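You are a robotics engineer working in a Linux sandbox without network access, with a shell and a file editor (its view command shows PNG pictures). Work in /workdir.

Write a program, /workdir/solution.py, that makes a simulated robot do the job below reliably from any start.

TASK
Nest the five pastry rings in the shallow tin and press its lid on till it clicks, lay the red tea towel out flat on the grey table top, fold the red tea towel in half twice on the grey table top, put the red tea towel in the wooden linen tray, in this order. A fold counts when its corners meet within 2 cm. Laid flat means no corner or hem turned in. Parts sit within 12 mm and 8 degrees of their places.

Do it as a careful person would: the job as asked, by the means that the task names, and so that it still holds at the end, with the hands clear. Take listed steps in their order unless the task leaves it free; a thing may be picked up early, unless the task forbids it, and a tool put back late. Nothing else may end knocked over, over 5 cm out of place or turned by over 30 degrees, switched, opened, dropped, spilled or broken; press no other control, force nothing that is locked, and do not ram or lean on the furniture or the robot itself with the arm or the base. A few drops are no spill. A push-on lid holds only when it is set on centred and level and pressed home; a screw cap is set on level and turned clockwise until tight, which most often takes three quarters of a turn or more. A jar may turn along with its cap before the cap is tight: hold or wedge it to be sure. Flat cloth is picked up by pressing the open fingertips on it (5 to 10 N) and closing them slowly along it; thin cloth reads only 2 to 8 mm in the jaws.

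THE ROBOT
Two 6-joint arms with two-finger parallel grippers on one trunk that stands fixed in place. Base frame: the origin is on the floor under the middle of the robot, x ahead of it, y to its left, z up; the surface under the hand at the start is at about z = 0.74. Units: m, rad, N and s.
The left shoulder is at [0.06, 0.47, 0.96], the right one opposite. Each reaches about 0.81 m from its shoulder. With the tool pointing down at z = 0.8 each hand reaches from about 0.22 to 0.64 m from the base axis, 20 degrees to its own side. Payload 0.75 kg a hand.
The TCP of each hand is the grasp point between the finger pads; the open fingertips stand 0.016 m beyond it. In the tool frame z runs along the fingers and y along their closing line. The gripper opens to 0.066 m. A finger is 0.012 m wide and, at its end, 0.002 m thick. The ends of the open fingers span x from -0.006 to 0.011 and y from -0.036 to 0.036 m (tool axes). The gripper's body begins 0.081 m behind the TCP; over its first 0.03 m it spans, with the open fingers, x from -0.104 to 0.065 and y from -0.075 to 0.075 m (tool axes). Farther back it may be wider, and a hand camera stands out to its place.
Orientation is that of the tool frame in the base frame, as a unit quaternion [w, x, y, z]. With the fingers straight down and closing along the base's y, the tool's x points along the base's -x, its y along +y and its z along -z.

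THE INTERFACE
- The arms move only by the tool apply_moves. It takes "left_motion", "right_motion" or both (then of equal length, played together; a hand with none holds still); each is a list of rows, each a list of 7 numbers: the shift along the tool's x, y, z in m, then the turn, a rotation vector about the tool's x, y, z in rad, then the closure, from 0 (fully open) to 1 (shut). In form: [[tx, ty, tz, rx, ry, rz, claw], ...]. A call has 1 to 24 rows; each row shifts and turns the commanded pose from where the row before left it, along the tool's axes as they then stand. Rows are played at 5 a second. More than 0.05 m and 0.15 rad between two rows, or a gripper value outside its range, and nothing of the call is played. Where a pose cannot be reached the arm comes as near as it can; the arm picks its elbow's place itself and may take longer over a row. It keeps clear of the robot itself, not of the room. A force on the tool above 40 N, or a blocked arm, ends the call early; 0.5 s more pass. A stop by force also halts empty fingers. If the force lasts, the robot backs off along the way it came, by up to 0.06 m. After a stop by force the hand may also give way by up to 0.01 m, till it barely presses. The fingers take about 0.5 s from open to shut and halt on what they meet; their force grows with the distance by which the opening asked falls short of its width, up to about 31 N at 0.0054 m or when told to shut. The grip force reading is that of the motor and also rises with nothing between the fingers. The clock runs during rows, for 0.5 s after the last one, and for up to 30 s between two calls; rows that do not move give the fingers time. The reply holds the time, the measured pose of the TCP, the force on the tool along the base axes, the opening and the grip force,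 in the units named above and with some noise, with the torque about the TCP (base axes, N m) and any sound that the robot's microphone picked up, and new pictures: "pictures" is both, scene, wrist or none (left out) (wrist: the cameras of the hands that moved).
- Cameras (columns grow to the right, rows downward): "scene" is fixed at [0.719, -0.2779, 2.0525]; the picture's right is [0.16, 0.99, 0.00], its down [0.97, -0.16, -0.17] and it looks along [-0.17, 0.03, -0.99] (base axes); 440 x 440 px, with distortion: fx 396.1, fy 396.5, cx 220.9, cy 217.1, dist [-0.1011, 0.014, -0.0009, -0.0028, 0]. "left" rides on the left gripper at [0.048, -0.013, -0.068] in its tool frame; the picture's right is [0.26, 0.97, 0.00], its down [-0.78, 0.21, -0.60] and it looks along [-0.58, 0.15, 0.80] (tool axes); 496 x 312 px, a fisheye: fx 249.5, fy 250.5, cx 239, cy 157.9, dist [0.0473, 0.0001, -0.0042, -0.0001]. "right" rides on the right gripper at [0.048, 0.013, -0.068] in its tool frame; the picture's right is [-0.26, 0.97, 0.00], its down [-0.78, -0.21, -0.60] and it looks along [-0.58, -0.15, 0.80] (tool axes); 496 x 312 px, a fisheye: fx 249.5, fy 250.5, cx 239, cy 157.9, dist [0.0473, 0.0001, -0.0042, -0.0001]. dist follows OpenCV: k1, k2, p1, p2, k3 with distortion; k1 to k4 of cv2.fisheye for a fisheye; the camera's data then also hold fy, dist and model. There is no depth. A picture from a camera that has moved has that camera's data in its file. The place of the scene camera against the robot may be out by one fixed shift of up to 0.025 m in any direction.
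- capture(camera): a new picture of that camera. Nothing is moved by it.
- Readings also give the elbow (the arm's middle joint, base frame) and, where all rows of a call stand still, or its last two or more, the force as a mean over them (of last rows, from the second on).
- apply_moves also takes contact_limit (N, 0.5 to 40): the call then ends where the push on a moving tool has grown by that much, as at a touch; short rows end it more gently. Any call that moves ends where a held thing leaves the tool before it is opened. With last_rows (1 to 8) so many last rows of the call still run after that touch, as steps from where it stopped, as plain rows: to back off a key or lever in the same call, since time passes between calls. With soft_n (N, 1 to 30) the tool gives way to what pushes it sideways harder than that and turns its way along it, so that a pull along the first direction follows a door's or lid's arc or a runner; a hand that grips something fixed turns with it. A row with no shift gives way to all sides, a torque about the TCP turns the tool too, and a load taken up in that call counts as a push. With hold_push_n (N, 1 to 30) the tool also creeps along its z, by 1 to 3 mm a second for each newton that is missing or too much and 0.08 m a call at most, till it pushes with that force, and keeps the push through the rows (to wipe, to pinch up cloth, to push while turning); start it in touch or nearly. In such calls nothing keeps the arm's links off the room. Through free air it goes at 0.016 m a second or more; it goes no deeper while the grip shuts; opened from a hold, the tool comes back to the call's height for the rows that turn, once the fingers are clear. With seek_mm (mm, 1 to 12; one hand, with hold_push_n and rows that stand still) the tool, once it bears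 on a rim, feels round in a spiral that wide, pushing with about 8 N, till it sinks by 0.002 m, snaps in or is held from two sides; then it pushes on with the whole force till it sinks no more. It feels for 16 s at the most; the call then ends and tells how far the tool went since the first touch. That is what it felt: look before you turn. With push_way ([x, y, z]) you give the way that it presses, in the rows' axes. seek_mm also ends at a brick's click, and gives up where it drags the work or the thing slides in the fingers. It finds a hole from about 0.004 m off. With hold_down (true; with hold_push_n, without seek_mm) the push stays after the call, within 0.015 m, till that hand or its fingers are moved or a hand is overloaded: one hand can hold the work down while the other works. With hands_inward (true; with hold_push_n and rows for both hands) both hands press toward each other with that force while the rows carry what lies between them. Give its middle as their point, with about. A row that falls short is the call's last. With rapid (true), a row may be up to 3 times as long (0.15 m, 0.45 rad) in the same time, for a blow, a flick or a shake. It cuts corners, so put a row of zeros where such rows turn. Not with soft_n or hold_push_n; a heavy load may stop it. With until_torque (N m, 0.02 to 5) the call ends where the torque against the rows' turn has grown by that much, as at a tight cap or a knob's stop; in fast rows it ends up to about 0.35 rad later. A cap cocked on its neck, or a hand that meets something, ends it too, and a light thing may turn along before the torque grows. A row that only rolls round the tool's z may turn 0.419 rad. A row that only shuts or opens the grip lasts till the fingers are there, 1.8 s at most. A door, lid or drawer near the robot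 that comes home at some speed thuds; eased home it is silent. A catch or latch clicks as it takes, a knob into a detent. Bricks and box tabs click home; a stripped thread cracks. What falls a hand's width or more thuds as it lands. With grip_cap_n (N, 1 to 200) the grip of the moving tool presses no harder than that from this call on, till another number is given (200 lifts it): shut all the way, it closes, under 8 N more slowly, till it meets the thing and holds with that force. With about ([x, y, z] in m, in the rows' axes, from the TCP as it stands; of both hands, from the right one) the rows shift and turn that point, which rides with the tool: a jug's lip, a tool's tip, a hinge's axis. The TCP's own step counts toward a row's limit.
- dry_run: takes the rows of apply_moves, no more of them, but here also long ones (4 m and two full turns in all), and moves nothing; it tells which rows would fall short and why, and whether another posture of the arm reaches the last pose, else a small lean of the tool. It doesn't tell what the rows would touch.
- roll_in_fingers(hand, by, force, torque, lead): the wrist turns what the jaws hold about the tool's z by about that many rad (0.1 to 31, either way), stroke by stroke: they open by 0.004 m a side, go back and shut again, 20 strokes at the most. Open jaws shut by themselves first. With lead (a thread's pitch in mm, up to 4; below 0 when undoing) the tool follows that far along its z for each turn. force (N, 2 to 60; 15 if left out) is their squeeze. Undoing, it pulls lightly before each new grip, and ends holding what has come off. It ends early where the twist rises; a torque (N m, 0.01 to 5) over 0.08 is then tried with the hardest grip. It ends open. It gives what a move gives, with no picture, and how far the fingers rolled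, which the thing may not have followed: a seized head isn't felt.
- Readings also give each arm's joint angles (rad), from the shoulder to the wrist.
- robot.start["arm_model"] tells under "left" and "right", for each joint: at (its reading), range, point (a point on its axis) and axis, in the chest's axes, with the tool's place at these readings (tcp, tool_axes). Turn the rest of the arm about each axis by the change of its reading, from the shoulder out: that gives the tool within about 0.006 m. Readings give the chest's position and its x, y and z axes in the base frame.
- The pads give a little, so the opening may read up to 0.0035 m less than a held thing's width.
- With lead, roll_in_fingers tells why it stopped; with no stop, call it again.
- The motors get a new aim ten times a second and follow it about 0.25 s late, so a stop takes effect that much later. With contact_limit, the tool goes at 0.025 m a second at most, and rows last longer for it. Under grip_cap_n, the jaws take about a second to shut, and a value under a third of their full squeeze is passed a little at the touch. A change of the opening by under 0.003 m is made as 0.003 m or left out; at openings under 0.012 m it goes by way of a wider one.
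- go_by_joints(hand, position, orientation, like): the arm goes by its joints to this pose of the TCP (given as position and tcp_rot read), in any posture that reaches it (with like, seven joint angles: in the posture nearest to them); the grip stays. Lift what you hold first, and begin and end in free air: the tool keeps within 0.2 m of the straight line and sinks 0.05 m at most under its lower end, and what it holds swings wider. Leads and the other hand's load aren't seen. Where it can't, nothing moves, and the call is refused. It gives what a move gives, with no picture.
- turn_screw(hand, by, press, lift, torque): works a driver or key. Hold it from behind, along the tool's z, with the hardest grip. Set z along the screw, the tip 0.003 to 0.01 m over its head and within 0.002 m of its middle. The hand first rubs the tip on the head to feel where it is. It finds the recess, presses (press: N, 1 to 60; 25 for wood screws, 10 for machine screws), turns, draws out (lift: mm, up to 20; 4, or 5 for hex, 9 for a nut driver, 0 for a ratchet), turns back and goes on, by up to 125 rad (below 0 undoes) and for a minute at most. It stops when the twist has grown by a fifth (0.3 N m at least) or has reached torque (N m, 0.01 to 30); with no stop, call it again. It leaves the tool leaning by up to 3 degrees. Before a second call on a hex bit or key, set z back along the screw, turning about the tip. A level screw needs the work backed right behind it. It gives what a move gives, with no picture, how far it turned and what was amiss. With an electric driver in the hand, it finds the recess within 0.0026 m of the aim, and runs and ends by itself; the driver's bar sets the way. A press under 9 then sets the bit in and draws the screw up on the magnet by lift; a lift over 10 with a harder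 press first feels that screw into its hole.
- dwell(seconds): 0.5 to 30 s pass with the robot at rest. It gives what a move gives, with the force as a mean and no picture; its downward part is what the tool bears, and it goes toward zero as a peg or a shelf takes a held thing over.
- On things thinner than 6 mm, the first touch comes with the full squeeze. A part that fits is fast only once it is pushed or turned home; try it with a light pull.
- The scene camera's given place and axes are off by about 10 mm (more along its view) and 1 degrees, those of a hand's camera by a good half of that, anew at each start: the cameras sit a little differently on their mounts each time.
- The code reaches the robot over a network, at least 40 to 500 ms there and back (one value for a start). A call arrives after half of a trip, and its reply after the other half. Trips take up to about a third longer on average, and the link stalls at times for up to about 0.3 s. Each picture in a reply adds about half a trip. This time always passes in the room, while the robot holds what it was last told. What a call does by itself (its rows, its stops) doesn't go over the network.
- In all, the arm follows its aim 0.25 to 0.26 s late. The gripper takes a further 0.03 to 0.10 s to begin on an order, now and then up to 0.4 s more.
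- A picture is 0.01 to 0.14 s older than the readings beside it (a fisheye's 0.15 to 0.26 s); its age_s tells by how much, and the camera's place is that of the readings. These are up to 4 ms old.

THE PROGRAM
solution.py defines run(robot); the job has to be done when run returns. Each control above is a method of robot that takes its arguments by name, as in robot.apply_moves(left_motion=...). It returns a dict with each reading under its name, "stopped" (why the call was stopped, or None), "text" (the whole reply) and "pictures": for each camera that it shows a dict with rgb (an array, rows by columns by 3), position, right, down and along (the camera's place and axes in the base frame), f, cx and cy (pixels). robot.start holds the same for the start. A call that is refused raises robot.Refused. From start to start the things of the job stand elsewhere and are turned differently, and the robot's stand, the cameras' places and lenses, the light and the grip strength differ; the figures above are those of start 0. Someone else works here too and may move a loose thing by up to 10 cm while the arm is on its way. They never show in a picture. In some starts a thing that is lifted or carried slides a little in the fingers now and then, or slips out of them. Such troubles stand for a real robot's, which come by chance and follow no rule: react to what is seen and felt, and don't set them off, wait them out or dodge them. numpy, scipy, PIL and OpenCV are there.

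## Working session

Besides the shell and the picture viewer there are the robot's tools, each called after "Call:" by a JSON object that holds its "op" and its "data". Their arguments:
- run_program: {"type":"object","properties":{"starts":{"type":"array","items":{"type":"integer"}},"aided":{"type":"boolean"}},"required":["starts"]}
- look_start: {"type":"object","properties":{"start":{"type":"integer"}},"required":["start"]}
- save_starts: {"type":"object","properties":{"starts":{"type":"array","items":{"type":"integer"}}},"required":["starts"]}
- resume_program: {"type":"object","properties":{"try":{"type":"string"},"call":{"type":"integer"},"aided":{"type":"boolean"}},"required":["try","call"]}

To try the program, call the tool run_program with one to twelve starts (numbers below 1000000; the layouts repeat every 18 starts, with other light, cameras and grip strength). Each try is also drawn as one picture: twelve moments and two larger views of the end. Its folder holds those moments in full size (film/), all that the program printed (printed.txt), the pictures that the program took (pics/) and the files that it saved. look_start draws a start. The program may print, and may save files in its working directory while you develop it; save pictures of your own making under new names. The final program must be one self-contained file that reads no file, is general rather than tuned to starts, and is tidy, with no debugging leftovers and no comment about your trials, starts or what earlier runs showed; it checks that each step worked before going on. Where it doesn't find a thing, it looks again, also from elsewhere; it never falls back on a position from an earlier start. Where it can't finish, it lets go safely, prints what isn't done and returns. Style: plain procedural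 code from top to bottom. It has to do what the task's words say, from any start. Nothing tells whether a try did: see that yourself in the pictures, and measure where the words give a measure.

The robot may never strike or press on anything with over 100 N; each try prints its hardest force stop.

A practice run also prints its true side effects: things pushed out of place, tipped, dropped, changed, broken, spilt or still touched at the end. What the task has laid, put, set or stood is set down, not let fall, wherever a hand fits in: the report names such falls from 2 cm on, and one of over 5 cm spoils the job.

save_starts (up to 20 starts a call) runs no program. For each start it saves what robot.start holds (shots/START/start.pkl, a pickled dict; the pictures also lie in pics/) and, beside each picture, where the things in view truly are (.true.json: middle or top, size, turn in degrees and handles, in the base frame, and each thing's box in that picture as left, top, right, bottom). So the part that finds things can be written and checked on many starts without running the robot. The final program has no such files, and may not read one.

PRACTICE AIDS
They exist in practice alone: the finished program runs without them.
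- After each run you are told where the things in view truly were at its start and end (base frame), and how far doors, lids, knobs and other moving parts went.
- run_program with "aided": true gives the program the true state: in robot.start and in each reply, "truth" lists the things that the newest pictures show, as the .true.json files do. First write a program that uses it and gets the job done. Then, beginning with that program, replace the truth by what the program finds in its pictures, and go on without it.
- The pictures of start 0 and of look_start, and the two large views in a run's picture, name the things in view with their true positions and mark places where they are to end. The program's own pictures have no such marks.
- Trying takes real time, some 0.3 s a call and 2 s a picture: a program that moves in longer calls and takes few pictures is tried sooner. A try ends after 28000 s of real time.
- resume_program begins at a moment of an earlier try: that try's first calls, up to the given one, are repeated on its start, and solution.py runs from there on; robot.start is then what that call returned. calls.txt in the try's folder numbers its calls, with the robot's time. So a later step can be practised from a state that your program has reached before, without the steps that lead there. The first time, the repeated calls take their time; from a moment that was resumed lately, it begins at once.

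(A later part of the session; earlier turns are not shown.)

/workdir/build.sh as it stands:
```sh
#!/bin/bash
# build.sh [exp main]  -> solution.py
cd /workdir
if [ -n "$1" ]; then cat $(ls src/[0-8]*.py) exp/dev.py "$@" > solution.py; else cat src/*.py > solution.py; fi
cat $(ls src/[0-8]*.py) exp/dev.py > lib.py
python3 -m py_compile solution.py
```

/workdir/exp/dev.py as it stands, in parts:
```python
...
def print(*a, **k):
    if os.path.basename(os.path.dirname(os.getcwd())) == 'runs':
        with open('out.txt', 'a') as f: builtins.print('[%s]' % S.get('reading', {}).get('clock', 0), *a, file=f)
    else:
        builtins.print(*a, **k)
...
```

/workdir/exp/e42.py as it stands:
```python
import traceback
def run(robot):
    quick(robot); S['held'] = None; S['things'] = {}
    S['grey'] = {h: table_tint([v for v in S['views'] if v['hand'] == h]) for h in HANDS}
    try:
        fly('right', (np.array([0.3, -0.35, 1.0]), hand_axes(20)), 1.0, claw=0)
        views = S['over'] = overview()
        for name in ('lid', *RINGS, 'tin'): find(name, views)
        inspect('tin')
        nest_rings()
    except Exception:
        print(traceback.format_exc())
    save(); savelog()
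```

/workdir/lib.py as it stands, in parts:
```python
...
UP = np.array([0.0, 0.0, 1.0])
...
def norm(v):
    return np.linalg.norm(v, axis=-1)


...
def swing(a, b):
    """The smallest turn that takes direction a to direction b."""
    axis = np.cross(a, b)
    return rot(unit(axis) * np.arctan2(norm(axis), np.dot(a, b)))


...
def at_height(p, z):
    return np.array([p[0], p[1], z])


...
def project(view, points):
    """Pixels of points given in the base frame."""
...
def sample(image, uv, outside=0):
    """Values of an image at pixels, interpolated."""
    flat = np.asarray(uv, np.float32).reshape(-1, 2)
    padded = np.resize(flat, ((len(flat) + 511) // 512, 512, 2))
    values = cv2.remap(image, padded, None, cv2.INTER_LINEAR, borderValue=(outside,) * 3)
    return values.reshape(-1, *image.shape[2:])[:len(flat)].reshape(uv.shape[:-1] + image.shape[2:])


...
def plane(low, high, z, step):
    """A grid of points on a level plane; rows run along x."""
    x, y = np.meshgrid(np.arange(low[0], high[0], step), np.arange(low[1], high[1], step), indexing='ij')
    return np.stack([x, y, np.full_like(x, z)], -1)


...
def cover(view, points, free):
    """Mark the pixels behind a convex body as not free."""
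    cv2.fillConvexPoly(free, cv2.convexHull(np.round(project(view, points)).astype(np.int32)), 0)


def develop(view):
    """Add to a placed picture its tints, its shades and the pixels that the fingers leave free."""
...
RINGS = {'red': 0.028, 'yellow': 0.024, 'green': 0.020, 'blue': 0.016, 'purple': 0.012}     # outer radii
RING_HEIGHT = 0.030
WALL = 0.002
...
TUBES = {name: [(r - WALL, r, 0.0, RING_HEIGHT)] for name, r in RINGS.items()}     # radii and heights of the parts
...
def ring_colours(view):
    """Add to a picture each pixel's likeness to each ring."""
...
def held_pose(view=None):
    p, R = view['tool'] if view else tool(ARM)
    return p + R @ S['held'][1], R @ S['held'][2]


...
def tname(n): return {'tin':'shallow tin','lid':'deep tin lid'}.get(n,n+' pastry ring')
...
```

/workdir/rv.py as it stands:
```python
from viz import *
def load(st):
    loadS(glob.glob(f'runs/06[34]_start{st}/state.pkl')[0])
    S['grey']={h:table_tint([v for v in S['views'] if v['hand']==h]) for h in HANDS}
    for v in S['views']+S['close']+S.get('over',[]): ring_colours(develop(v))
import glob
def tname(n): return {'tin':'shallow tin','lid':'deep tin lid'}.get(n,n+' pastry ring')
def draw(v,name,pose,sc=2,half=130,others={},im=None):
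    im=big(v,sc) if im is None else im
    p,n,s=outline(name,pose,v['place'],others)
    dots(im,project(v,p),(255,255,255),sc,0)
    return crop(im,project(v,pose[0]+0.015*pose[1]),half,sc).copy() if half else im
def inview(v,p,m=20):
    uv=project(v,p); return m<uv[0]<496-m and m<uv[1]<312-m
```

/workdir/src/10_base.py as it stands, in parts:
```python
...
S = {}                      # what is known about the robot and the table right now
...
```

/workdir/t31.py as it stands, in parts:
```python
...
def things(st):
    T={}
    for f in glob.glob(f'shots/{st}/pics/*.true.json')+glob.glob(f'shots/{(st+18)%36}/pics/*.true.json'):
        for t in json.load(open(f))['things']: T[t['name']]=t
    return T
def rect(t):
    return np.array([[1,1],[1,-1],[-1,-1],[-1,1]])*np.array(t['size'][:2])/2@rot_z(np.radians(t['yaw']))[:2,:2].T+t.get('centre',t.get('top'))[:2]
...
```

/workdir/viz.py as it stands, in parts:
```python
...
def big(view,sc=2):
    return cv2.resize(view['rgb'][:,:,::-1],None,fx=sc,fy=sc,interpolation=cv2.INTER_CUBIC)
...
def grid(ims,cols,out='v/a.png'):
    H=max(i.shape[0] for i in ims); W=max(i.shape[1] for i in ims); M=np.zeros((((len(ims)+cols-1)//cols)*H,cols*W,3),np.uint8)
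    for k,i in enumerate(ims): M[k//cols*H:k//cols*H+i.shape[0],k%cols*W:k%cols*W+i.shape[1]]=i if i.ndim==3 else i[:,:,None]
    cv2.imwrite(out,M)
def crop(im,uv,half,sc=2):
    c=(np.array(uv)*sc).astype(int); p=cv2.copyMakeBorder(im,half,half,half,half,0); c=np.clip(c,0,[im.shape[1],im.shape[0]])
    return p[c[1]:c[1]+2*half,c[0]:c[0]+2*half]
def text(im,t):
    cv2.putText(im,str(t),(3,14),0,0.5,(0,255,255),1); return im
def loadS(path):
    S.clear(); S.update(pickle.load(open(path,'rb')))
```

```bash
cd /workdir && cut -c1-170 runs/065_start52/out.txt | sed -n 1,90p; cat > t53.py <<'E'
from rv import *
import sys
loadS(sys.argv[1]+'/state.pkl')
ims=[]
for t in S['trace']:
    if t['what'] in sys.argv[2].split(','):
        v=t['views'][-1]
        im=draw(v,t['name'],t['pose'],3,165,t['others'] if t['what']!='held' else {})
        ims.append(text(im,'%s %s %.2f t%d'%(t['what'],t['name'],t['score'],t['clock'])))
a=int(sys.argv[3]) if len(sys.argv)>3 else 0
print(len(ims)); grid(ims[a:a+24],6)
E
python3 t53.py runs/065_start52 target,check
```

```text
[14.2] find lid 0.3870044 (array([0.3628, 0.2515, 0.7472]), array([ 0.2058, -0.1385,  0.9687]))
[14.2] find red 0.6722102 (array([0.4339, 0.1485, 0.7519]), array([-0.0027,  0.0251,  0.9997]))
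[14.2] find yellow 0.72667944 (array([0.3727, 0.2569, 0.7501]), array([0.033 , 0.0711, 0.9969]))
[14.2] find green 0.6521044 (array([0.2896, 0.2826, 0.7465]), array([0.0394, 0.4524, 0.8909]))
[14.2] find blue 0.16855937 (array([0.5175, 0.2321, 0.7565]), array([-0.5918,  0.0621,  0.8037]))
[30.3] find blue 0.62896323 (array([0.2496, 0.1757, 0.7541]), array([0.0109, 0.0089, 0.9999]))
[30.3] find purple 0.6936049 (array([0.5061, 0.2351, 0.751 ]), array([-0.0881, -0.0011,  0.9961]))
[30.3] find tin 0.3048199 (array([0.4009, 0.1044, 0.7443]), array([-0.2701, -0.0175,  0.9627]))
[43.6] find tin 0.70799077 (array([0.3362, 0.1187, 0.7498]), array([ 0.0046, -0.0074,  1.    ]))
[50.2] inspect tin score 0.64 foot [336.  119.  751.3] tilt 1.0 true [ 3.  5. -1.] 0 0.69651794
[57.3] inspect red score 0.63 foot [433.8 148.9 752.2] tilt 0.7 true [4. 6. 0.] 0 0.6093728
[65.8] take red gap 0.0546 32.7 tilt 0.11006781868975006
[70.4] held red score 0.62 foot [342.5 109.2 795.7] tilt 1.5 true [ 4.  5. -0.] 1 [0.0032 0.0005 0.0357] [ 0.0178 -0.016  -0.9997]
[70.4] target tin score 0.59 foot [336.4 118.4 751.4] tilt 0.1 true [ 3.  4. -1.] 0
[72.4] held red score 0.55 foot [336.3 117.4 770.1] tilt 0.4 true [4. 5. 0.] 2 [0.0034 0.0004 0.0355] [ 0.0139 -0.0188 -0.9997]
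[72.4] target tin score 0.59 foot [336.5 118.7 751.5] tilt 0.1 true [ 3.  5. -1.] 0
[72.4] off 0.0010636171724978608
[73.6] down [-0.4  0.3 -0. ] [0.4, -2.2, 3.3]
[75.1] down [ 2.3 -0.5  1.2] [-6.0, 8.2, 1.7]
[76.6] down [-0.7 -0.3  0.1] [-1.8, -0.1, 2.5]
[77.9] down [-0.9  0.8  0.2] [-3.8, 7.2, 1.7]
[77.9] held red score 0.42 foot [334.4 120.4 758.1] tilt 3.8 true [3. 6. 1.] 2 [0.0055 0.0001 0.0342] [-0.0482 -0.0205 -0.9986]
[81.0] check red score 0.61 foot [336. 120. 756.] tilt 2.0 true [4. 6. 0.] 0
[88.0] inspect yellow score 0.66 foot [373.5 257.  751.9] tilt 3.8 true [ 2.  5. -0.] 0 0.48563722
[99.7] take yellow gap 0.0468 33.2 tilt 0.2845264850750109
[105.0] held yellow score 0.54 foot [345.7 114.7 815.6] tilt 3.0 true [ 4.  5. -0.] 4 [0.0043 0.0002 0.0371] [-0.0468 -0.0024 -0.9989]
[105.0] target red score 0.64 foot [335.9 119.4 756. ] tilt 0.1 true [4. 5. 0.] 0
[106.8] held yellow score 0.57 foot [338.4 117.9 795.1] tilt 0.8 true [4. 5. 0.] 1 [0.004  0.     0.0373] [-0.0381  0.0041 -0.9993]
[106.8] target red score 0.60 foot [335.6 119.4 756. ] tilt 0.2 true [4. 5. 0.] 0
[106.8] off 0.0023826949412163044
[108.7] held yellow score 0.54 foot [336.9 120.4 789.1] tilt 1.0 true [4. 5. 0.] 2 [ 0.0044 -0.0003  0.0374] [-0.0512  0.016  -0.9986]
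[108.7] target red score 0.65 foot [335.6 119.5 755.9] tilt 0.1 true [ 4.  6. -0.] 0
[108.7] off 0.001485550633242542
[110.3] held yellow score 0.54 foot [337.7 119.6 792.5] tilt 0.5 true [ 4.  5. -1.] 1 [ 0.0043 -0.0002  0.0374] [-0.0473  0.0144 -0.9988]
[110.3] target red score 0.71 foot [335.7 119.3 755.8] tilt 0.2 true [ 4.  5. -0.] 0
[110.3] off 0.001910123125071104
[111.9] held yellow score 0.54 foot [335.5 119.7 791.3] tilt 0.1 true [ 4.  5. -1.] 1 [ 0.0043 -0.0003  0.0376] [-0.0484  0.0162 -0.9987]
[111.9] target red score 0.71 foot [335.5 119.2 755.7] tilt 0.2 true [ 3.  5. -0.] 0
[111.9] off 0.000826454402244917
[113.3] down [ 0.7  0.3 -1.6] [-3.8, 6.9, 0.4]
[114.8] down [-0.8  1.2 -1.6] [0.1, -0.6, 3.8]
[116.3] down [-0.2  1.5  0.3] [-4.0, 5.8, 2.3]
[117.8] down [ 0.9 -1.   0.8] [1.2, -0.2, 2.5]
[117.8] held yellow score 0.35 foot [336.9 117.6 767.8] tilt 1.4 true [ 4.  5. -1.] 1 [ 0.004  -0.0002  0.0376] [-0.0285  0.0216 -0.9994]
[120.9] check yellow score 0.56 foot [336.6 118.1 757.1] tilt 2.2 true [3. 5. 1.] 0
[127.8] inspect green score 0.56 foot [289.6 283.3 748.1] tilt 25.0 true [ 2.  5. -0.] 24 0.5382401
[138.4] take green gap 0.0387 33.0 tilt 0.4410261020592275
[143.2] held green score 0.51 foot [346.7 113.8 812.9] tilt 3.2 true [ 4.  5. -0.] 1 [0.0037 0.0005 0.0371] [ 0.0495 -0.02   -0.9986]
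[143.2] target yellow score 0.46 foot [336.1 118.2 757.4] tilt 0.1 true [3. 5. 1.] 0
[145.2] held green score 0.52 foot [340.2 119.2 792.3] tilt 0.9 true [4. 5. 0.] 2 [0.0042 0.0003 0.0368] [ 0.0293 -0.0128 -0.9995]
[145.2] target yellow score 0.44 foot [336.2 118.  757.5] tilt 0.1 true [3. 5. 2.] 0
[145.2] off 0.00399344115199942
[147.0] held green score 0.52 foot [340.  118.9 793.5] tilt 0.5 true [4. 5. 1.] 1 [0.0042 0.0002 0.0367] [ 0.0335 -0.0076 -0.9994]
[147.0] target yellow score 0.52 foot [336.3 118.1 757.6] tilt 0.1 true [3. 5. 2.] 0
[147.0] off 0.0031091286660000815
[148.6] held green score 0.51 foot [337.8 117.4 792.9] tilt 0.7 true [ 4.  5. -0.] 1 [0.0041 0.0001 0.0368] [ 0.0384 -0.0029 -0.9993]
[148.6] target yellow score 0.47 foot [335.9 118.  757.8] tilt 0.1 true [3. 5. 2.] 0
[148.6] off 0.0015299693314411067
[150.1] held green score 0.51 foot [337.7 119.4 792.3] tilt 1.3 true [4. 5. 0.] 2 [0.0045 0.0001 0.0367] [ 0.0225 -0.0066 -0.9997]
[150.1] target yellow score 0.48 foot [335.8 118.3 757.9] tilt 0.1 true [3. 5. 2.] 0
[150.1] off 0.0021664540812164628
[151.4] down [1.  0.  1.2] [5.9, -7.2, -3.4]
[153.2] down [-1.7  0.4 -1.4] [-1.6, 1.5, 1.8]
[154.7] down [ 1.8  3.  -0.9] [-3.1, 6.0, 2.2]
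[156.2] down [ 0.9 -1.   1.7] [0.4, -0.8, 2.2]
[156.2] held green score 0.39 foot [337.  117.3 771.1] tilt 0.3 true [4. 5. 0.] 0 [0.0046 0.0002 0.0368] [ 0.0215 -0.0049 -0.9998]
[159.4] check green score 0.54 foot [337.6 117.8 757.4] tilt 2.4 true [4. 6. 1.] 0
[165.9] inspect blue score 0.54 foot [249.9 175.2 754. ] tilt 1.7 true [3. 4. 2.] 0 0.44768706
[176.1] take blue gap 0.0307 32.6 tilt 5.005493487017316
[180.3] held blue score 0.42 foot [342.8 108.5 812.6] tilt 0.9 true [4. 5. 1.] 2 [ 0.0003 -0.0005  0.0381] [ 0.0849  0.0056 -0.9964]
[180.3] target green score 0.44 foot [335.5 119.7 757.4] tilt 0.1 true [2. 8. 1.] 0
[182.2] held blue score 0.47 foot [336.3 120.3 792.7] tilt 0.6 true [4. 5. 1.] 1 [ 0.0004 -0.0006  0.0384] [ 0.0776  0.0146 -0.9969]
[182.2] target green score 0.43 foot [336.5 118.  757.3] tilt 0.1 true [3. 6. 1.] 0
[182.2] off 0.0026319936780614863
[183.8] held blue score 0.34 foot [336.3 117.6 792.9] tilt 0.7 true [ 3.  5. -0.] 1 [ 0.0004 -0.0008  0.0383] [ 0.0798  0.0249 -0.9965]
[183.8] target green score 0.51 foot [336.7 117.5 757.3] tilt 0.1 true [4. 5. 1.] 0
[183.8] off 0.0007411807178393981
[185.2] down [ 0.4  0.6 -0.7] [-4.3, 7.1, 1.0]
[186.5] down [-1.8 -0.6 -1. ] [-5.1, 7.1, 2.7]
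[188.2] down [-0.4 -0.2  0.7] [-2.1, 1.6, 2.4]
[189.7] down [ 0.5 -0.3  1.3] [-0.9, -1.3, 3.0]
[189.7] held blue score 0.35 foot [338.8 115.6 768.1] tilt 2.4 true [ 4.  4. -1.] 1 [-0.0012 -0.0007  0.0394] [ 0.1137  0.0316 -0.993 ]
[192.9] check blue score 0.47 foot [338.2 116.2 757.3] tilt 3.5 true [4. 5. 1.] 0
[200.2] inspect purple score 0.56 foot [505.5 235.1 751.5] tilt 2.3 true [ 3.  6. -0.] 0 0.5429795
[210.7] take purple gap 0.0229 32.9 tilt 0.23903964338311362
[215.3] held purple score 0.55 foot [348.1 109.9 818.5] tilt 1.6 true [3. 5. 0.] 3 [ 0.0047 -0.0001  0.0373] [-0.0188 -0.0063 -0.9998]
[215.3] target blue score 0.49 foot [337.4 117.5 757.3] tilt 0.1 true [3. 5. 1.] 0
[217.1] held purple score 0.58 foot [339.  117.1 794.7] tilt 0.6 true [ 3.  5. -0.] 1 [0.005  0.     0.0375] [-0.0333 -0.0075 -0.9994]
[217.1] target blue score 0.45 foot [336.8 117.8 757.3] tilt 0.1 true [3. 6. 1.] 0
[217.1] off 0.0020886499785694656
24
```

View /workdir/v/a.png

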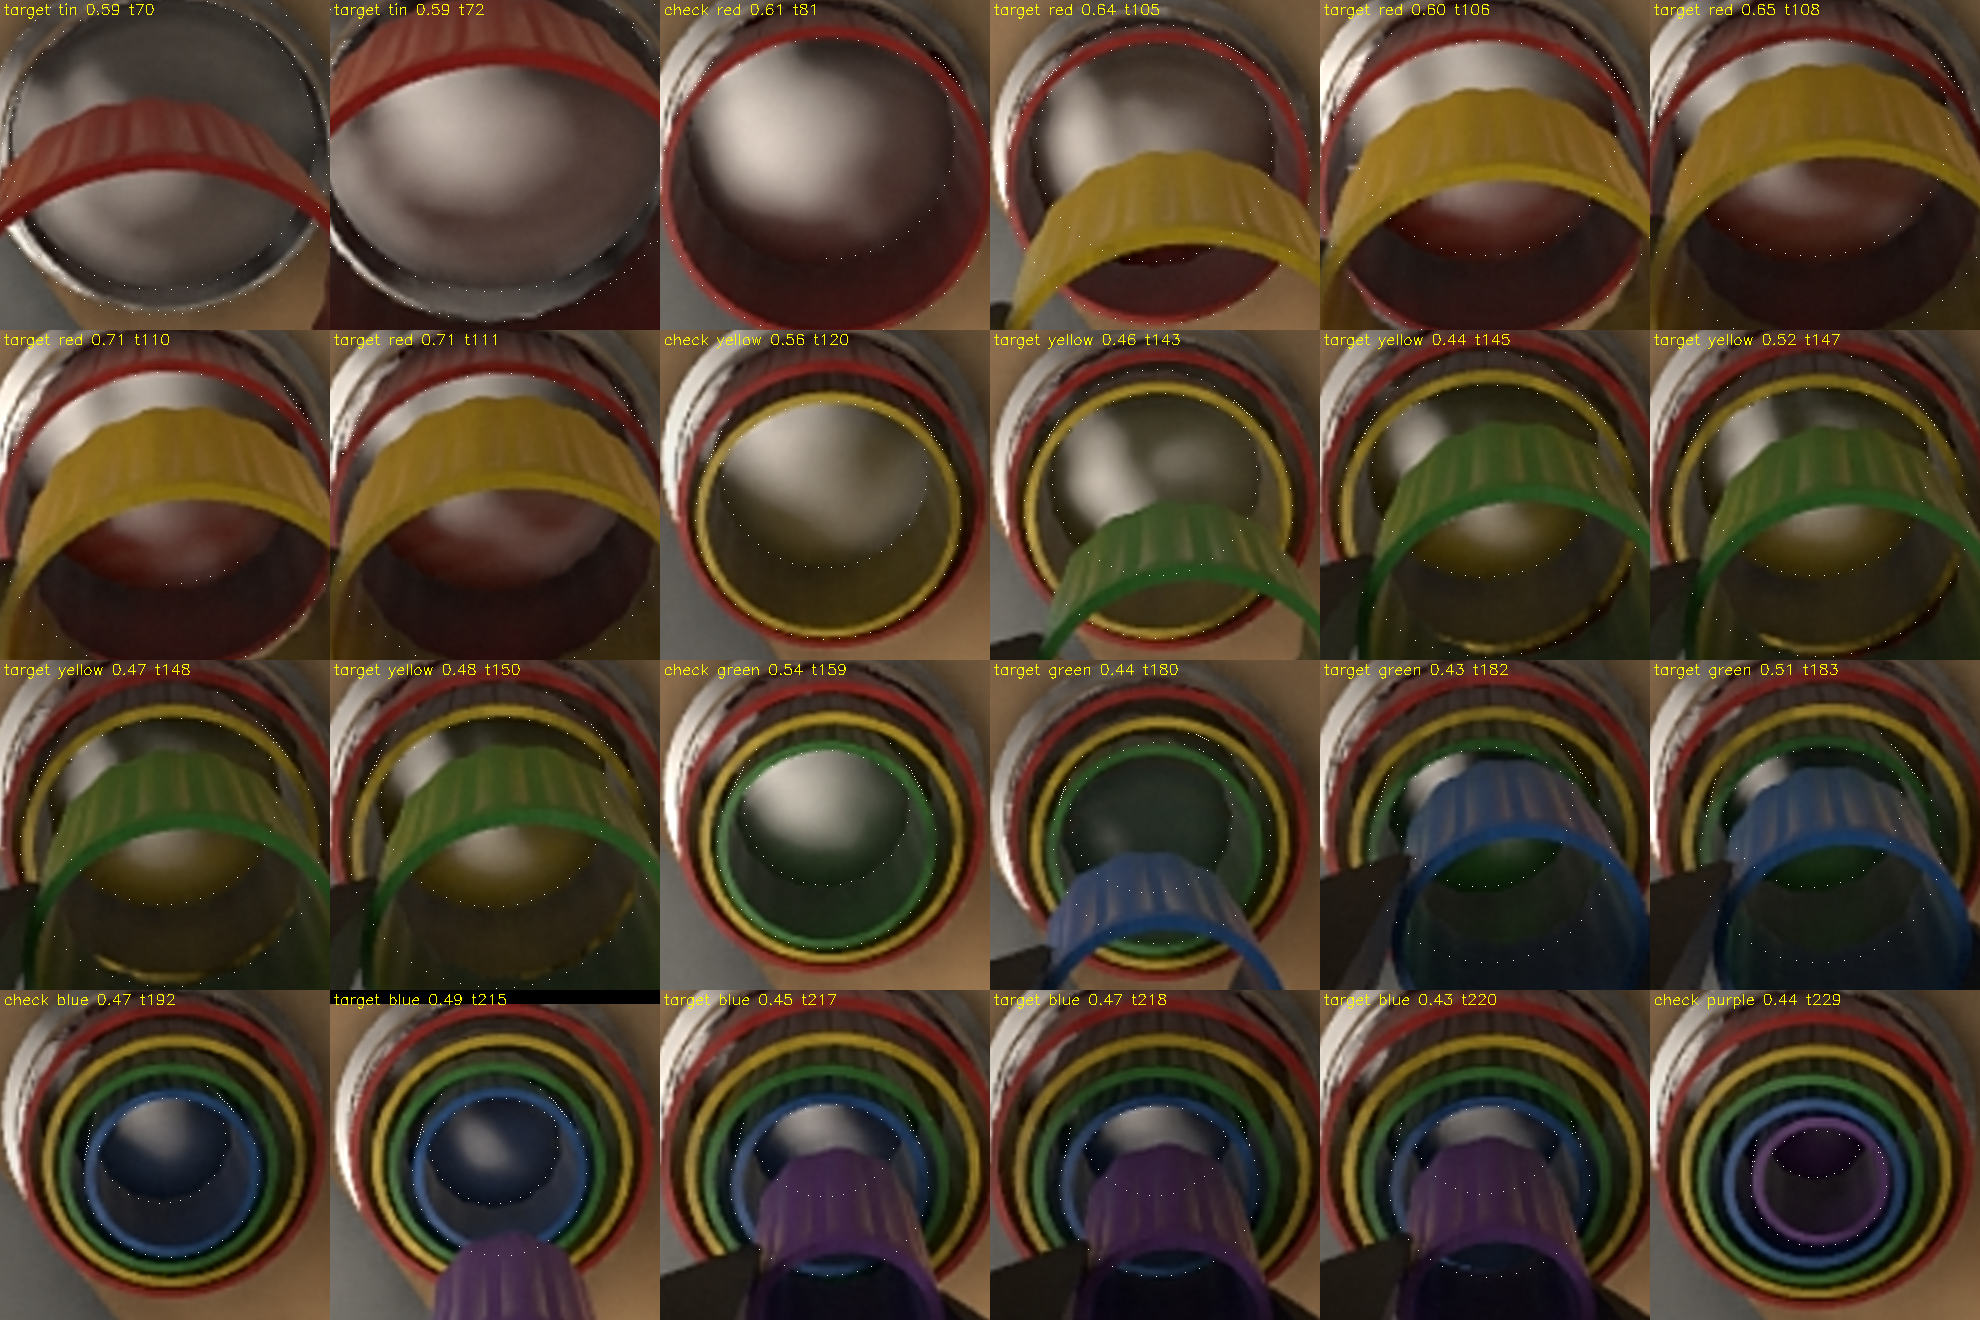

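```bash
cd /workdir && cat >> src/50_round.py <<'E'


def rim_scores(name, view, middles, axis):
    """How clearly the smooth rim of a ring, a thin band of its colour, shows round each of these points."""
    a = np.linspace(0, 2 * np.pi, 72, endpoint=False)
    spokes = np.c_[np.cos(a), np.sin(a), 0 * a] @ swing(UP, axis).T
    uv = [project(view, middles[:, None] + (RINGS[name] - WALL / 2 + d) * spokes) for d in (0, -0.0019, 0.0019)]
    band, inner, outer = (sample(view['shade'], u) for u in uv)
    free = np.min([sample(view['free'], u) for u in uv], axis=0) > 0.99
    contrast = np.sqrt(np.maximum(((band - inner) * (band - outer)).sum(-1), 0))
    strength = sample(view[name], uv[0]) * contrast / (contrast + 0.15)
    return (strength * free).sum(1) / np.maximum(free.sum(1), 20)


def fit_rim(name, foot, view, reach):
    """The foot of a ring that stands level about here, found by its rim alone, and a score to 1."""
    for span, step in ((reach, 0.0007), (0.0008, 0.0002)):
        middles = plane(foot[:2] - span, foot[:2] + span, foot[2] + RING_HEIGHT, step).reshape(-1, 3)
        scores = rim_scores(name, view, middles, UP)
        foot = middles[scores.argmax()] - RING_HEIGHT * UP
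    return foot, scores.max()
E
./build.sh exp/e42.py; cat > t54.py <<'E'
from rv import *
import lib
for st in (52,37):
  loadS(f'runs/065_start{st}/state.pkl')
  for t in S['trace']:
    if t['what'] in ('target','check') and t['name'] in RINGS:
        S['held']=t['held']; v=dict(t['views'][-1])
        ring_colours(develop(v))
        if S['held']:
            foot, axis = held_pose(v)
            a = np.linspace(0, 2 * np.pi, 32)
            _, r, low, high = TUBES[S['held'][0]][0]
            hull = np.concatenate([np.c_[(r + 0.001) * np.cos(a), (r + 0.001) * np.sin(a), z + 0 * a] for z in (low, high)])
            cover(v, foot + hull @ swing(UP, axis).T, v['free'])
        t0=time.time()
        res=[fit_rim(t['name'],at_height(t['pose'][0],z),v,0.012) for z in (0.754,0.756,0.758)]
        wrong=fit_rim(t['name'],at_height(t['pose'][0],0.768),v,0.012)[1]
        print(st,t['what'],t['name'],'%.2f'%t['score'],(t['pose'][0]*1000).round(1),[((f[:2]*1000).round(1).tolist(),round(float(s),2)) for f,s in res],'%.2f'%wrong,'%.2fs'%((time.time()-t0)/4))
E
python3 t54.py
cat > t55.py <<'E'
from rv import *
ims=[]
for st,n in ((40,'blue'),(41,'purple'),(42,'purple'),(58,'blue'),(60,'purple')):
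    load(st); c=np.array(S['T'][tname(n)]['centre']); print(S['T'][tname(n)])
    vs=sorted([v for v in S['close']+S['views'] if inview(v,c) and v['hand']=='left'],key=lambda v:norm(v['place']-c))[:5]
    ims+=[crop(big(v,4),project(v,c),170,4) for v in vs]
grid(ims,5)
E
python3 t55.py
```

```text
52 check red 0.61 [336. 120. 756.] [([335.6, 119.7], 0.4), ([335.2, 119.4], 0.33), ([335.0, 119.0], 0.32)] 0.22 0.04s
52 target red 0.64 [335.9 119.4 756. ] [([336.2, 119.6], 0.55), ([335.8, 119.5], 0.54), ([335.6, 119.3], 0.53)] 0.39 0.04s
52 target red 0.60 [335.6 119.4 756. ] [([335.7, 118.8], 0.71), ([335.7, 119.1], 0.7), ([335.1, 119.3], 0.68)] 0.52 0.03s
52 target red 0.65 [335.6 119.5 755.9] [([335.9, 119.4], 0.68), ([335.3, 119.2], 0.67), ([335.2, 119.6], 0.67)] 0.60 0.04s
52 target red 0.71 [335.7 119.3 755.8] [([336.0, 119.4], 0.69), ([335.4, 119.0], 0.68), ([335.1, 119.6], 0.68)] 0.56 0.03s
52 target red 0.71 [335.5 119.2 755.7] [([335.8, 119.1], 0.82), ([335.4, 119.5], 0.83), ([335.0, 119.6], 0.79)] 0.55 0.04s
52 check yellow 0.56 [336.6 118.1 757.1] [([337.0, 117.8], 0.63), ([336.0, 118.2], 0.67), ([335.3, 118.5], 0.68)] 0.37 0.03s
52 target yellow 0.46 [336.1 118.2 757.4] [([336.0, 118.1], 0.76), ([336.0, 118.3], 0.78), ([336.0, 118.3], 0.78)] 0.59 0.04s
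52 target yellow 0.44 [336.2 118.  757.5] [([336.1, 117.7], 0.77), ([335.9, 117.9], 0.79), ([335.7, 118.4], 0.8)] 0.74 0.04s
52 target yellow 0.52 [336.3 118.1 757.6] [([336.4, 118.0], 0.63), ([336.0, 117.6], 0.65), ([336.0, 118.0], 0.66)] 0.67 0.04s
52 target yellow 0.47 [335.9 118.  757.8] [([336.2, 117.7], 0.74), ([335.8, 117.9], 0.75), ([335.6, 118.4], 0.74)] 0.66 0.03s
52 target yellow 0.48 [335.8 118.3 757.9] [([335.7, 117.7], 0.64), ([335.9, 117.9], 0.66), ([335.3, 118.4], 0.67)] 0.65 0.04s
52 check green 0.54 [337.6 117.8 757.4] [([337.9, 116.7], 0.53), ([337.2, 117.2], 0.54), ([336.3, 117.7], 0.52)] 0.46 0.04s
52 target green 0.44 [335.5 119.7 757.4] [([337.0, 117.3], 0.64), ([336.8, 117.3], 0.65), ([336.3, 117.1], 0.57)] 0.51 0.04s
52 target green 0.43 [336.5 118.  757.3] [([335.9, 118.4], 0.47), ([335.5, 119.1], 0.47), ([335.2, 119.3], 0.5)] 0.45 0.03s
52 target green 0.51 [336.7 117.5 757.3] [([336.6, 117.6], 0.44), ([336.6, 118.3], 0.46), ([335.6, 116.6], 0.4)] 0.47 0.03s
52 check blue 0.47 [338.2 116.2 757.3] [([338.1, 117.3], 0.55), ([337.4, 117.5], 0.56), ([336.7, 117.7], 0.55)] 0.37 0.03s
52 target blue 0.49 [337.4 117.5 757.3] [([337.8, 117.6], 0.64), ([337.5, 117.6], 0.65), ([337.1, 117.6], 0.65)] 0.49 0.03s
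52 target blue 0.45 [336.8 117.8 757.3] [([337.6, 117.3], 0.43), ([337.4, 117.5], 0.43), ([337.0, 117.9], 0.42)] 0.32 0.04s
52 target blue 0.47 [336.5 117.6 757.3] [([337.4, 117.1], 0.4), ([336.9, 117.3], 0.4), ([336.6, 117.5], 0.4)] 0.29 0.03s
52 target blue 0.43 [337.1 117.7 757.2] [([339.8, 117.8], 0.39), ([339.4, 117.8], 0.39), ([337.7, 118.1], 0.39)] 0.34 0.03s
52 check purple 0.44 [337.3 118.6 757.8] [([338.3, 118.5], 0.81), ([337.7, 118.7], 0.82), ([337.0, 119.0], 0.82)] 0.59 0.03s
37 check red 0.74 [382.9 136.6 755.5] [([382.1, 136.9], 0.29), ([381.1, 137.7], 0.22), ([380.5, 138.6], 0.2)] 0.15 0.04s
37 target red 0.71 [382.4 137.4 755.5] [([382.3, 137.5], 0.47), ([382.1, 137.3], 0.47), ([381.8, 136.9], 0.44)] 0.36 0.03s
37 target red 0.69 [382.3 137.5 755.6] [([381.2, 138.1], 0.49), ([380.9, 138.3], 0.43), ([381.4, 138.2], 0.38)] 0.36 0.04s
37 check yellow 0.58 [383.6 136.9 758. ] [([383.8, 136.6], 0.66), ([383.3, 137.0], 0.73), ([382.8, 137.3], 0.73)] 0.46 0.04s
37 target yellow 0.56 [383.2 137.2 758.2] [([383.4, 137.1], 0.83), ([383.3, 137.1], 0.85), ([383.1, 137.1], 0.85)] 0.68 0.04s
37 target yellow 0.42 [382.8 137.5 758.2] [([382.9, 134.9], 0.22), ([382.7, 135.3], 0.21), ([382.3, 135.9], 0.21)] 0.21 0.04s
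37 target yellow 0.61 [382.7 137.4 758.3] [([383.5, 136.8], 0.72), ([383.1, 137.1], 0.73), ([382.8, 137.5], 0.73)] 0.63 0.04s
37 target yellow 0.61 [382.9 137.3 758.4] [([383.7, 136.7], 0.8), ([383.3, 137.0], 0.8), ([382.8, 137.0], 0.8)] 0.73 0.03s
37 check green 0.61 [383.2 137.8 758. ] [([384.2, 136.6], 0.54), ([383.3, 137.0], 0.56), ([382.4, 137.5], 0.56)] 0.43 0.04s
37 target green 0.35 [382.  138.6 758.1] [([383.3, 137.1], 0.66), ([383.0, 137.1], 0.68), ([382.6, 137.3], 0.67)] 0.64 0.03s
37 target green 0.37 [382.2 138.6 758.1] [([382.1, 138.3], 0.46), ([381.7, 138.5], 0.46), ([381.4, 139.2], 0.44)] 0.49 0.04s
37 target green 0.35 [382.6 138.8 758.2] [([383.2, 137.1], 0.49), ([383.0, 137.7], 0.48), ([382.9, 138.0], 0.49)] 0.49 0.04s
37 target green 0.33 [382.3 138.8 758.3] [([383.4, 136.6], 0.47), ([382.9, 137.1], 0.47), ([381.5, 136.4], 0.44)] 0.45 0.04s
37 target green 0.28 [381.3 138.8 758.2] [([383.3, 137.1], 0.64), ([382.8, 137.1], 0.65), ([382.6, 137.3], 0.65)] 0.61 0.03s
37 target green 0.44 [382.6 137.5 758.8] [([383.4, 137.2], 0.67), ([383.0, 137.4], 0.68), ([382.7, 137.4], 0.67)] 0.61 0.04s
37 target green 0.41 [383.  137.3 758.7] [([383.8, 136.7], 0.42), ([382.7, 135.8], 0.43), ([382.4, 136.3], 0.44)] 0.46 0.04s
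37 target green 0.40 [382.9 137.4 758.7] [([383.5, 137.0], 0.58), ([383.0, 137.1], 0.58), ([382.6, 137.3], 0.57)] 0.60 0.04s
37 target green 0.46 [382.8 137.3 758.6] [([385.0, 137.9], 0.59), ([384.5, 137.9], 0.57), ([384.0, 138.1], 0.56)] 0.54 0.03s
37 check blue 0.46 [383.2 136.8 756.9] [([382.8, 137.4], 0.42), ([381.3, 137.6], 0.42), ([380.8, 138.1], 0.47)] 0.30 0.04s
37 target blue 0.42 [382.4 137.4 757. ] [([382.8, 137.5], 0.56), ([382.3, 137.5], 0.57), ([382.0, 137.6], 0.58)] 0.41 0.04s
37 target blue 0.41 [381.5 137.8 757. ] [([382.1, 137.5], 0.55), ([381.6, 137.7], 0.56), ([381.0, 137.9], 0.54)] 0.40 0.03s
37 target blue 0.46 [381.  137.8 756.9] [([381.8, 137.7], 0.49), ([381.2, 138.0], 0.49), ([380.7, 138.6], 0.49)] 0.35 0.04s
37 check purple 0.52 [382.3 136.2 756.3] [([382.2, 136.3], 0.83), ([381.5, 136.8], 0.84), ([380.8, 137.1], 0.83)] 0.51 0.03s
{'name': 'blue pastry ring', 'centre': [0.534, 0.192, 0.756], 'size': [0.032, 0.032, 0.03], 'yaw': -86.0, 'tilt': 90, 'foot_top_z': [0.737, 0.775]}
{'name': 'purple pastry ring', 'centre': [0.456, 0.371, 0.752], 'size': [0.024, 0.024, 0.03], 'yaw': 179.0, 'tilt': 90, 'foot_top_z': [0.739, 0.765]}
{'name': 'purple pastry ring', 'centre': [0.514, 0.174, 0.752], 'size': [0.024, 0.024, 0.03], 'yaw': -89.0, 'tilt': 90, 'foot_top_z': [0.735, 0.768]}
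{'name': 'blue pastry ring', 'centre': [0.534, 0.192, 0.756], 'size': [0.032, 0.032, 0.03], 'yaw': -86.0, 'tilt': 90, 'foot_top_z': [0.737, 0.775]}
{'name': 'purple pastry ring', 'centre': [0.514, 0.174, 0.752], 'size': [0.024, 0.024, 0.03], 'yaw': -89.0, 'tilt': 90, 'foot_top_z': [0.735, 0.768]}
```

View /workdir/v/a.png

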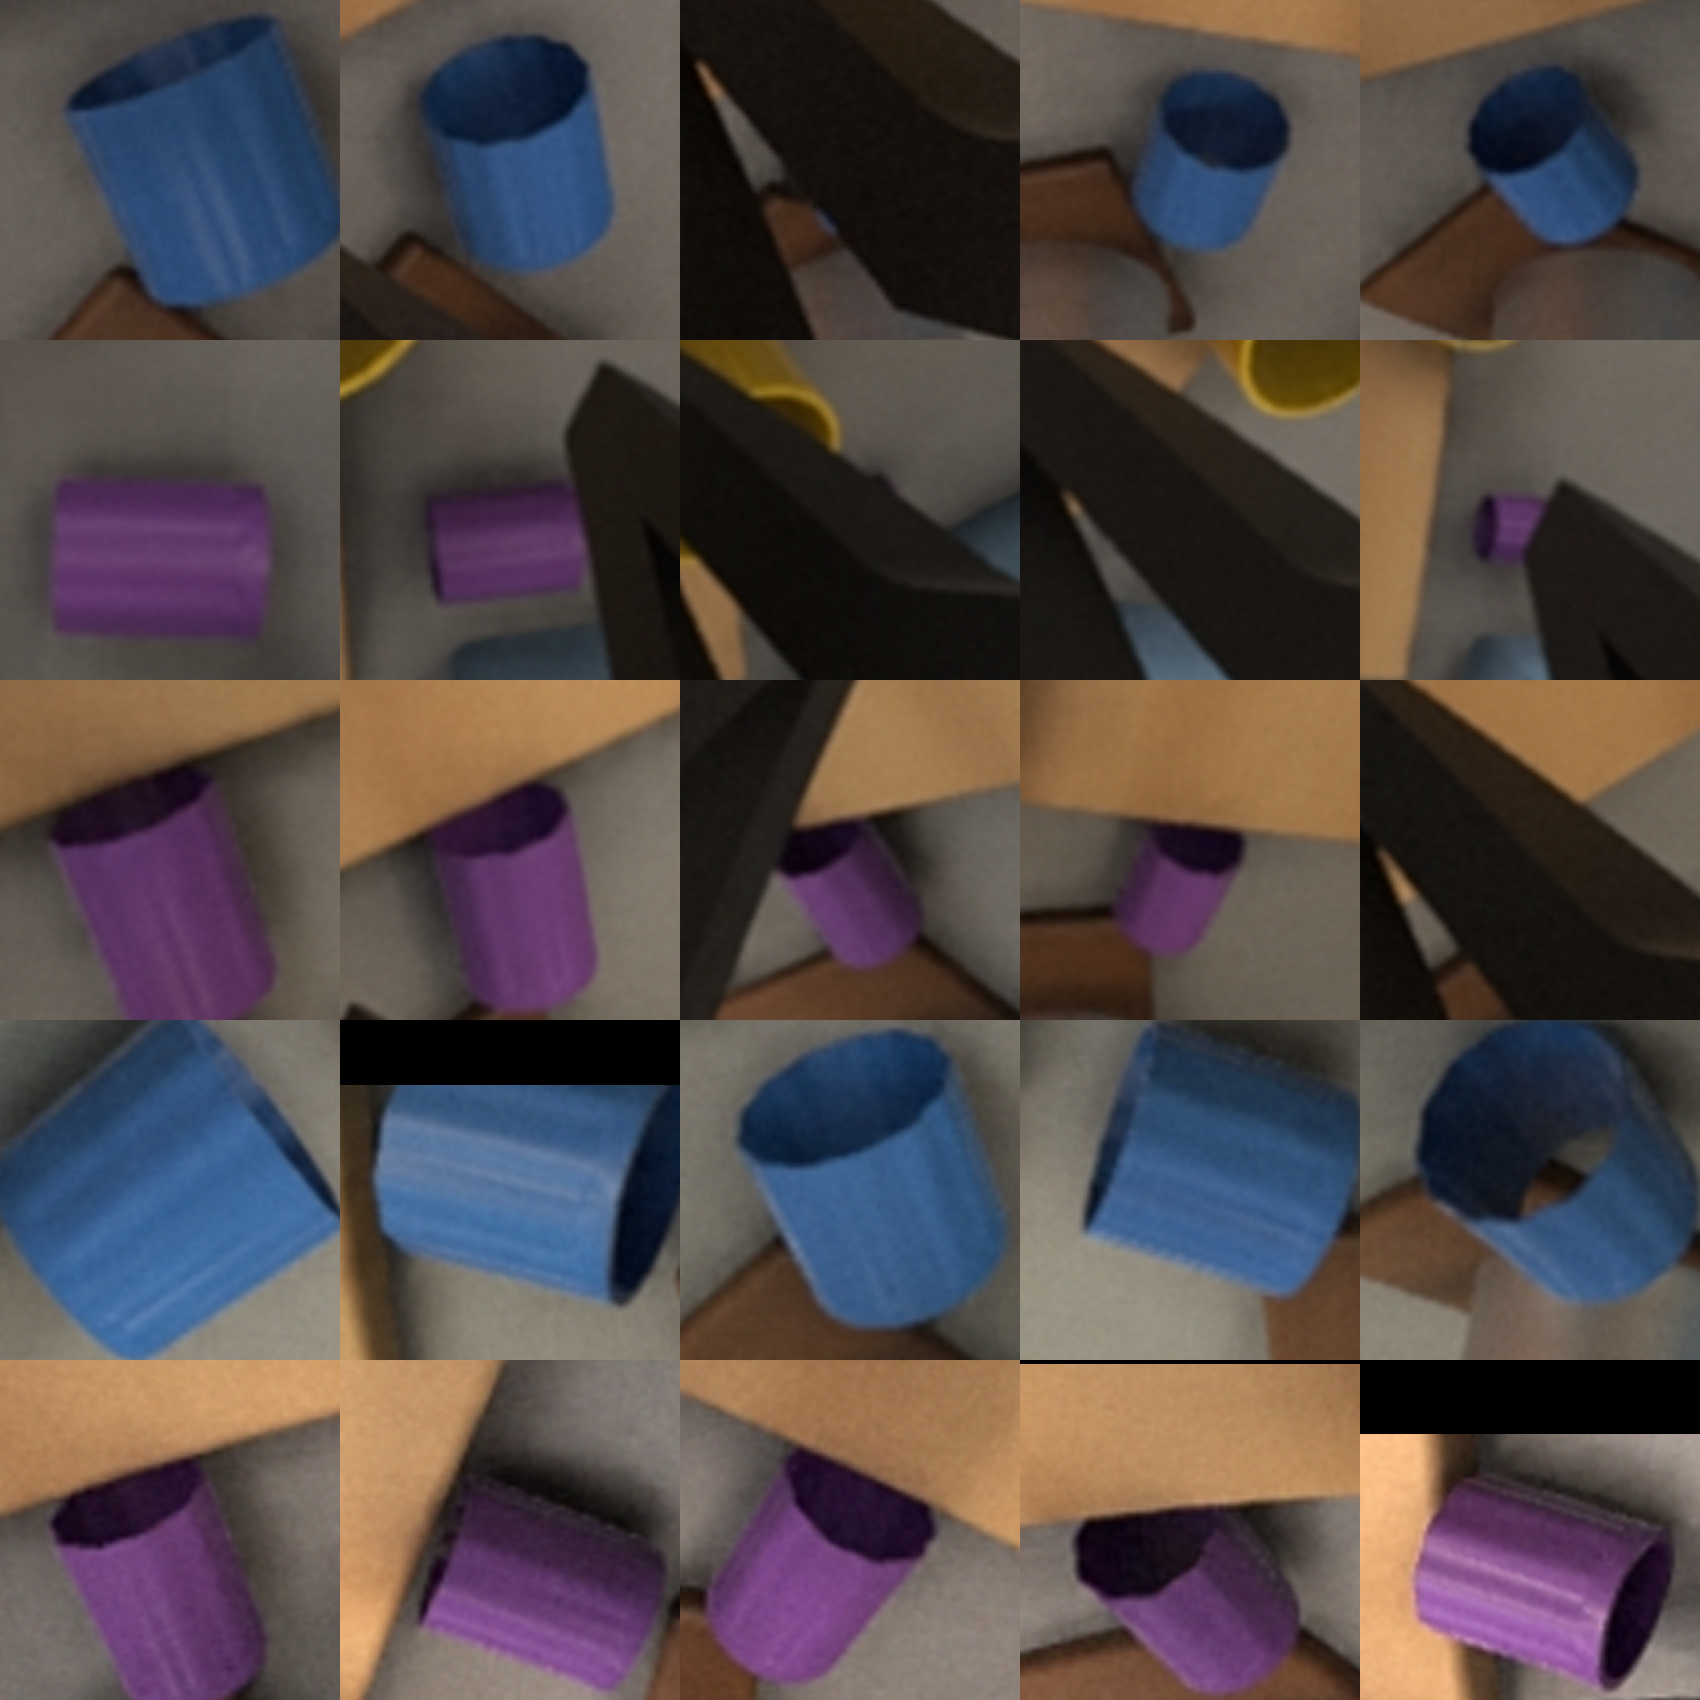

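```bash
cd /workdir && cat > t56.py <<'E'
from t31 import *
for st in range(18):
    T=things(st); r=rect(T['linen tray']).astype(np.float32)
    print(st,T['linen tray']['centre'],T['linen tray']['size'],T['linen tray']['yaw'],[(n,round(-1000*cv2.pointPolygonTest(r,tuple(T[tn]['centre'][:2]),True))) for n,tn in [(n,{'lid':'deep tin lid'}.get(n,n+' pastry ring')) for n in ('lid',*RINGS)] if -cv2.pointPolygonTest(r,tuple(T[tn]['centre'][:2]),True)<0.11],T['pastry board']['yaw'],T['wooden coaster']['size'])
E
python3 t56.py
cat > t57.py <<'E'
from rv import *
ims=[]
for st in (36,41,45,46,48,51,53,58):
    load(st)
    P=plane((0.1,-0.8),(0.85,0.6),0.752,0.003)
    vs=S['views']+S.get('over',[])
    st_=[]
    for v in vs:
        uv=project(v,P); f=(sample(v['free'],uv)>0.99)&(norm(P-v['place'])<0.55)
        t=sample(v['tint'],uv); t[~f]=np.nan; st_.append(t)
    t=np.nan_to_num(np.nanmedian(st_,0))
    ims.append(np.clip(np.stack([128+250*t[...,1],128+0*t[...,0],128+250*t[...,0]],-1),0,255).astype(np.uint8))
grid(ims,4)
E
python3 t57.py 2>/dev/null
```

```text
Traceback (most recent call last):
  File "/workdir/t56.py", line 4, in <module>
    print(st,T['linen tray']['centre'],T['linen tray']['size'],T['linen tray']['yaw'],[(n,round(-1000*cv2.pointPolygonTest(r,tuple(T[tn]['centre'][:2]),True))) for n,tn in [(n,{'lid':'deep tin lid'}.get(n,n+' pastry ring')) for n in ('lid',*RINGS)] if -cv2.pointPolygonTest(r,tuple(T[tn]['centre'][:2]),True)<0.11],T['pastry board']['yaw'],T['wooden coaster']['size'])
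             ~~~~~~~~~~~~~~~^^^^^^^^^^
KeyError: 'centre'
```

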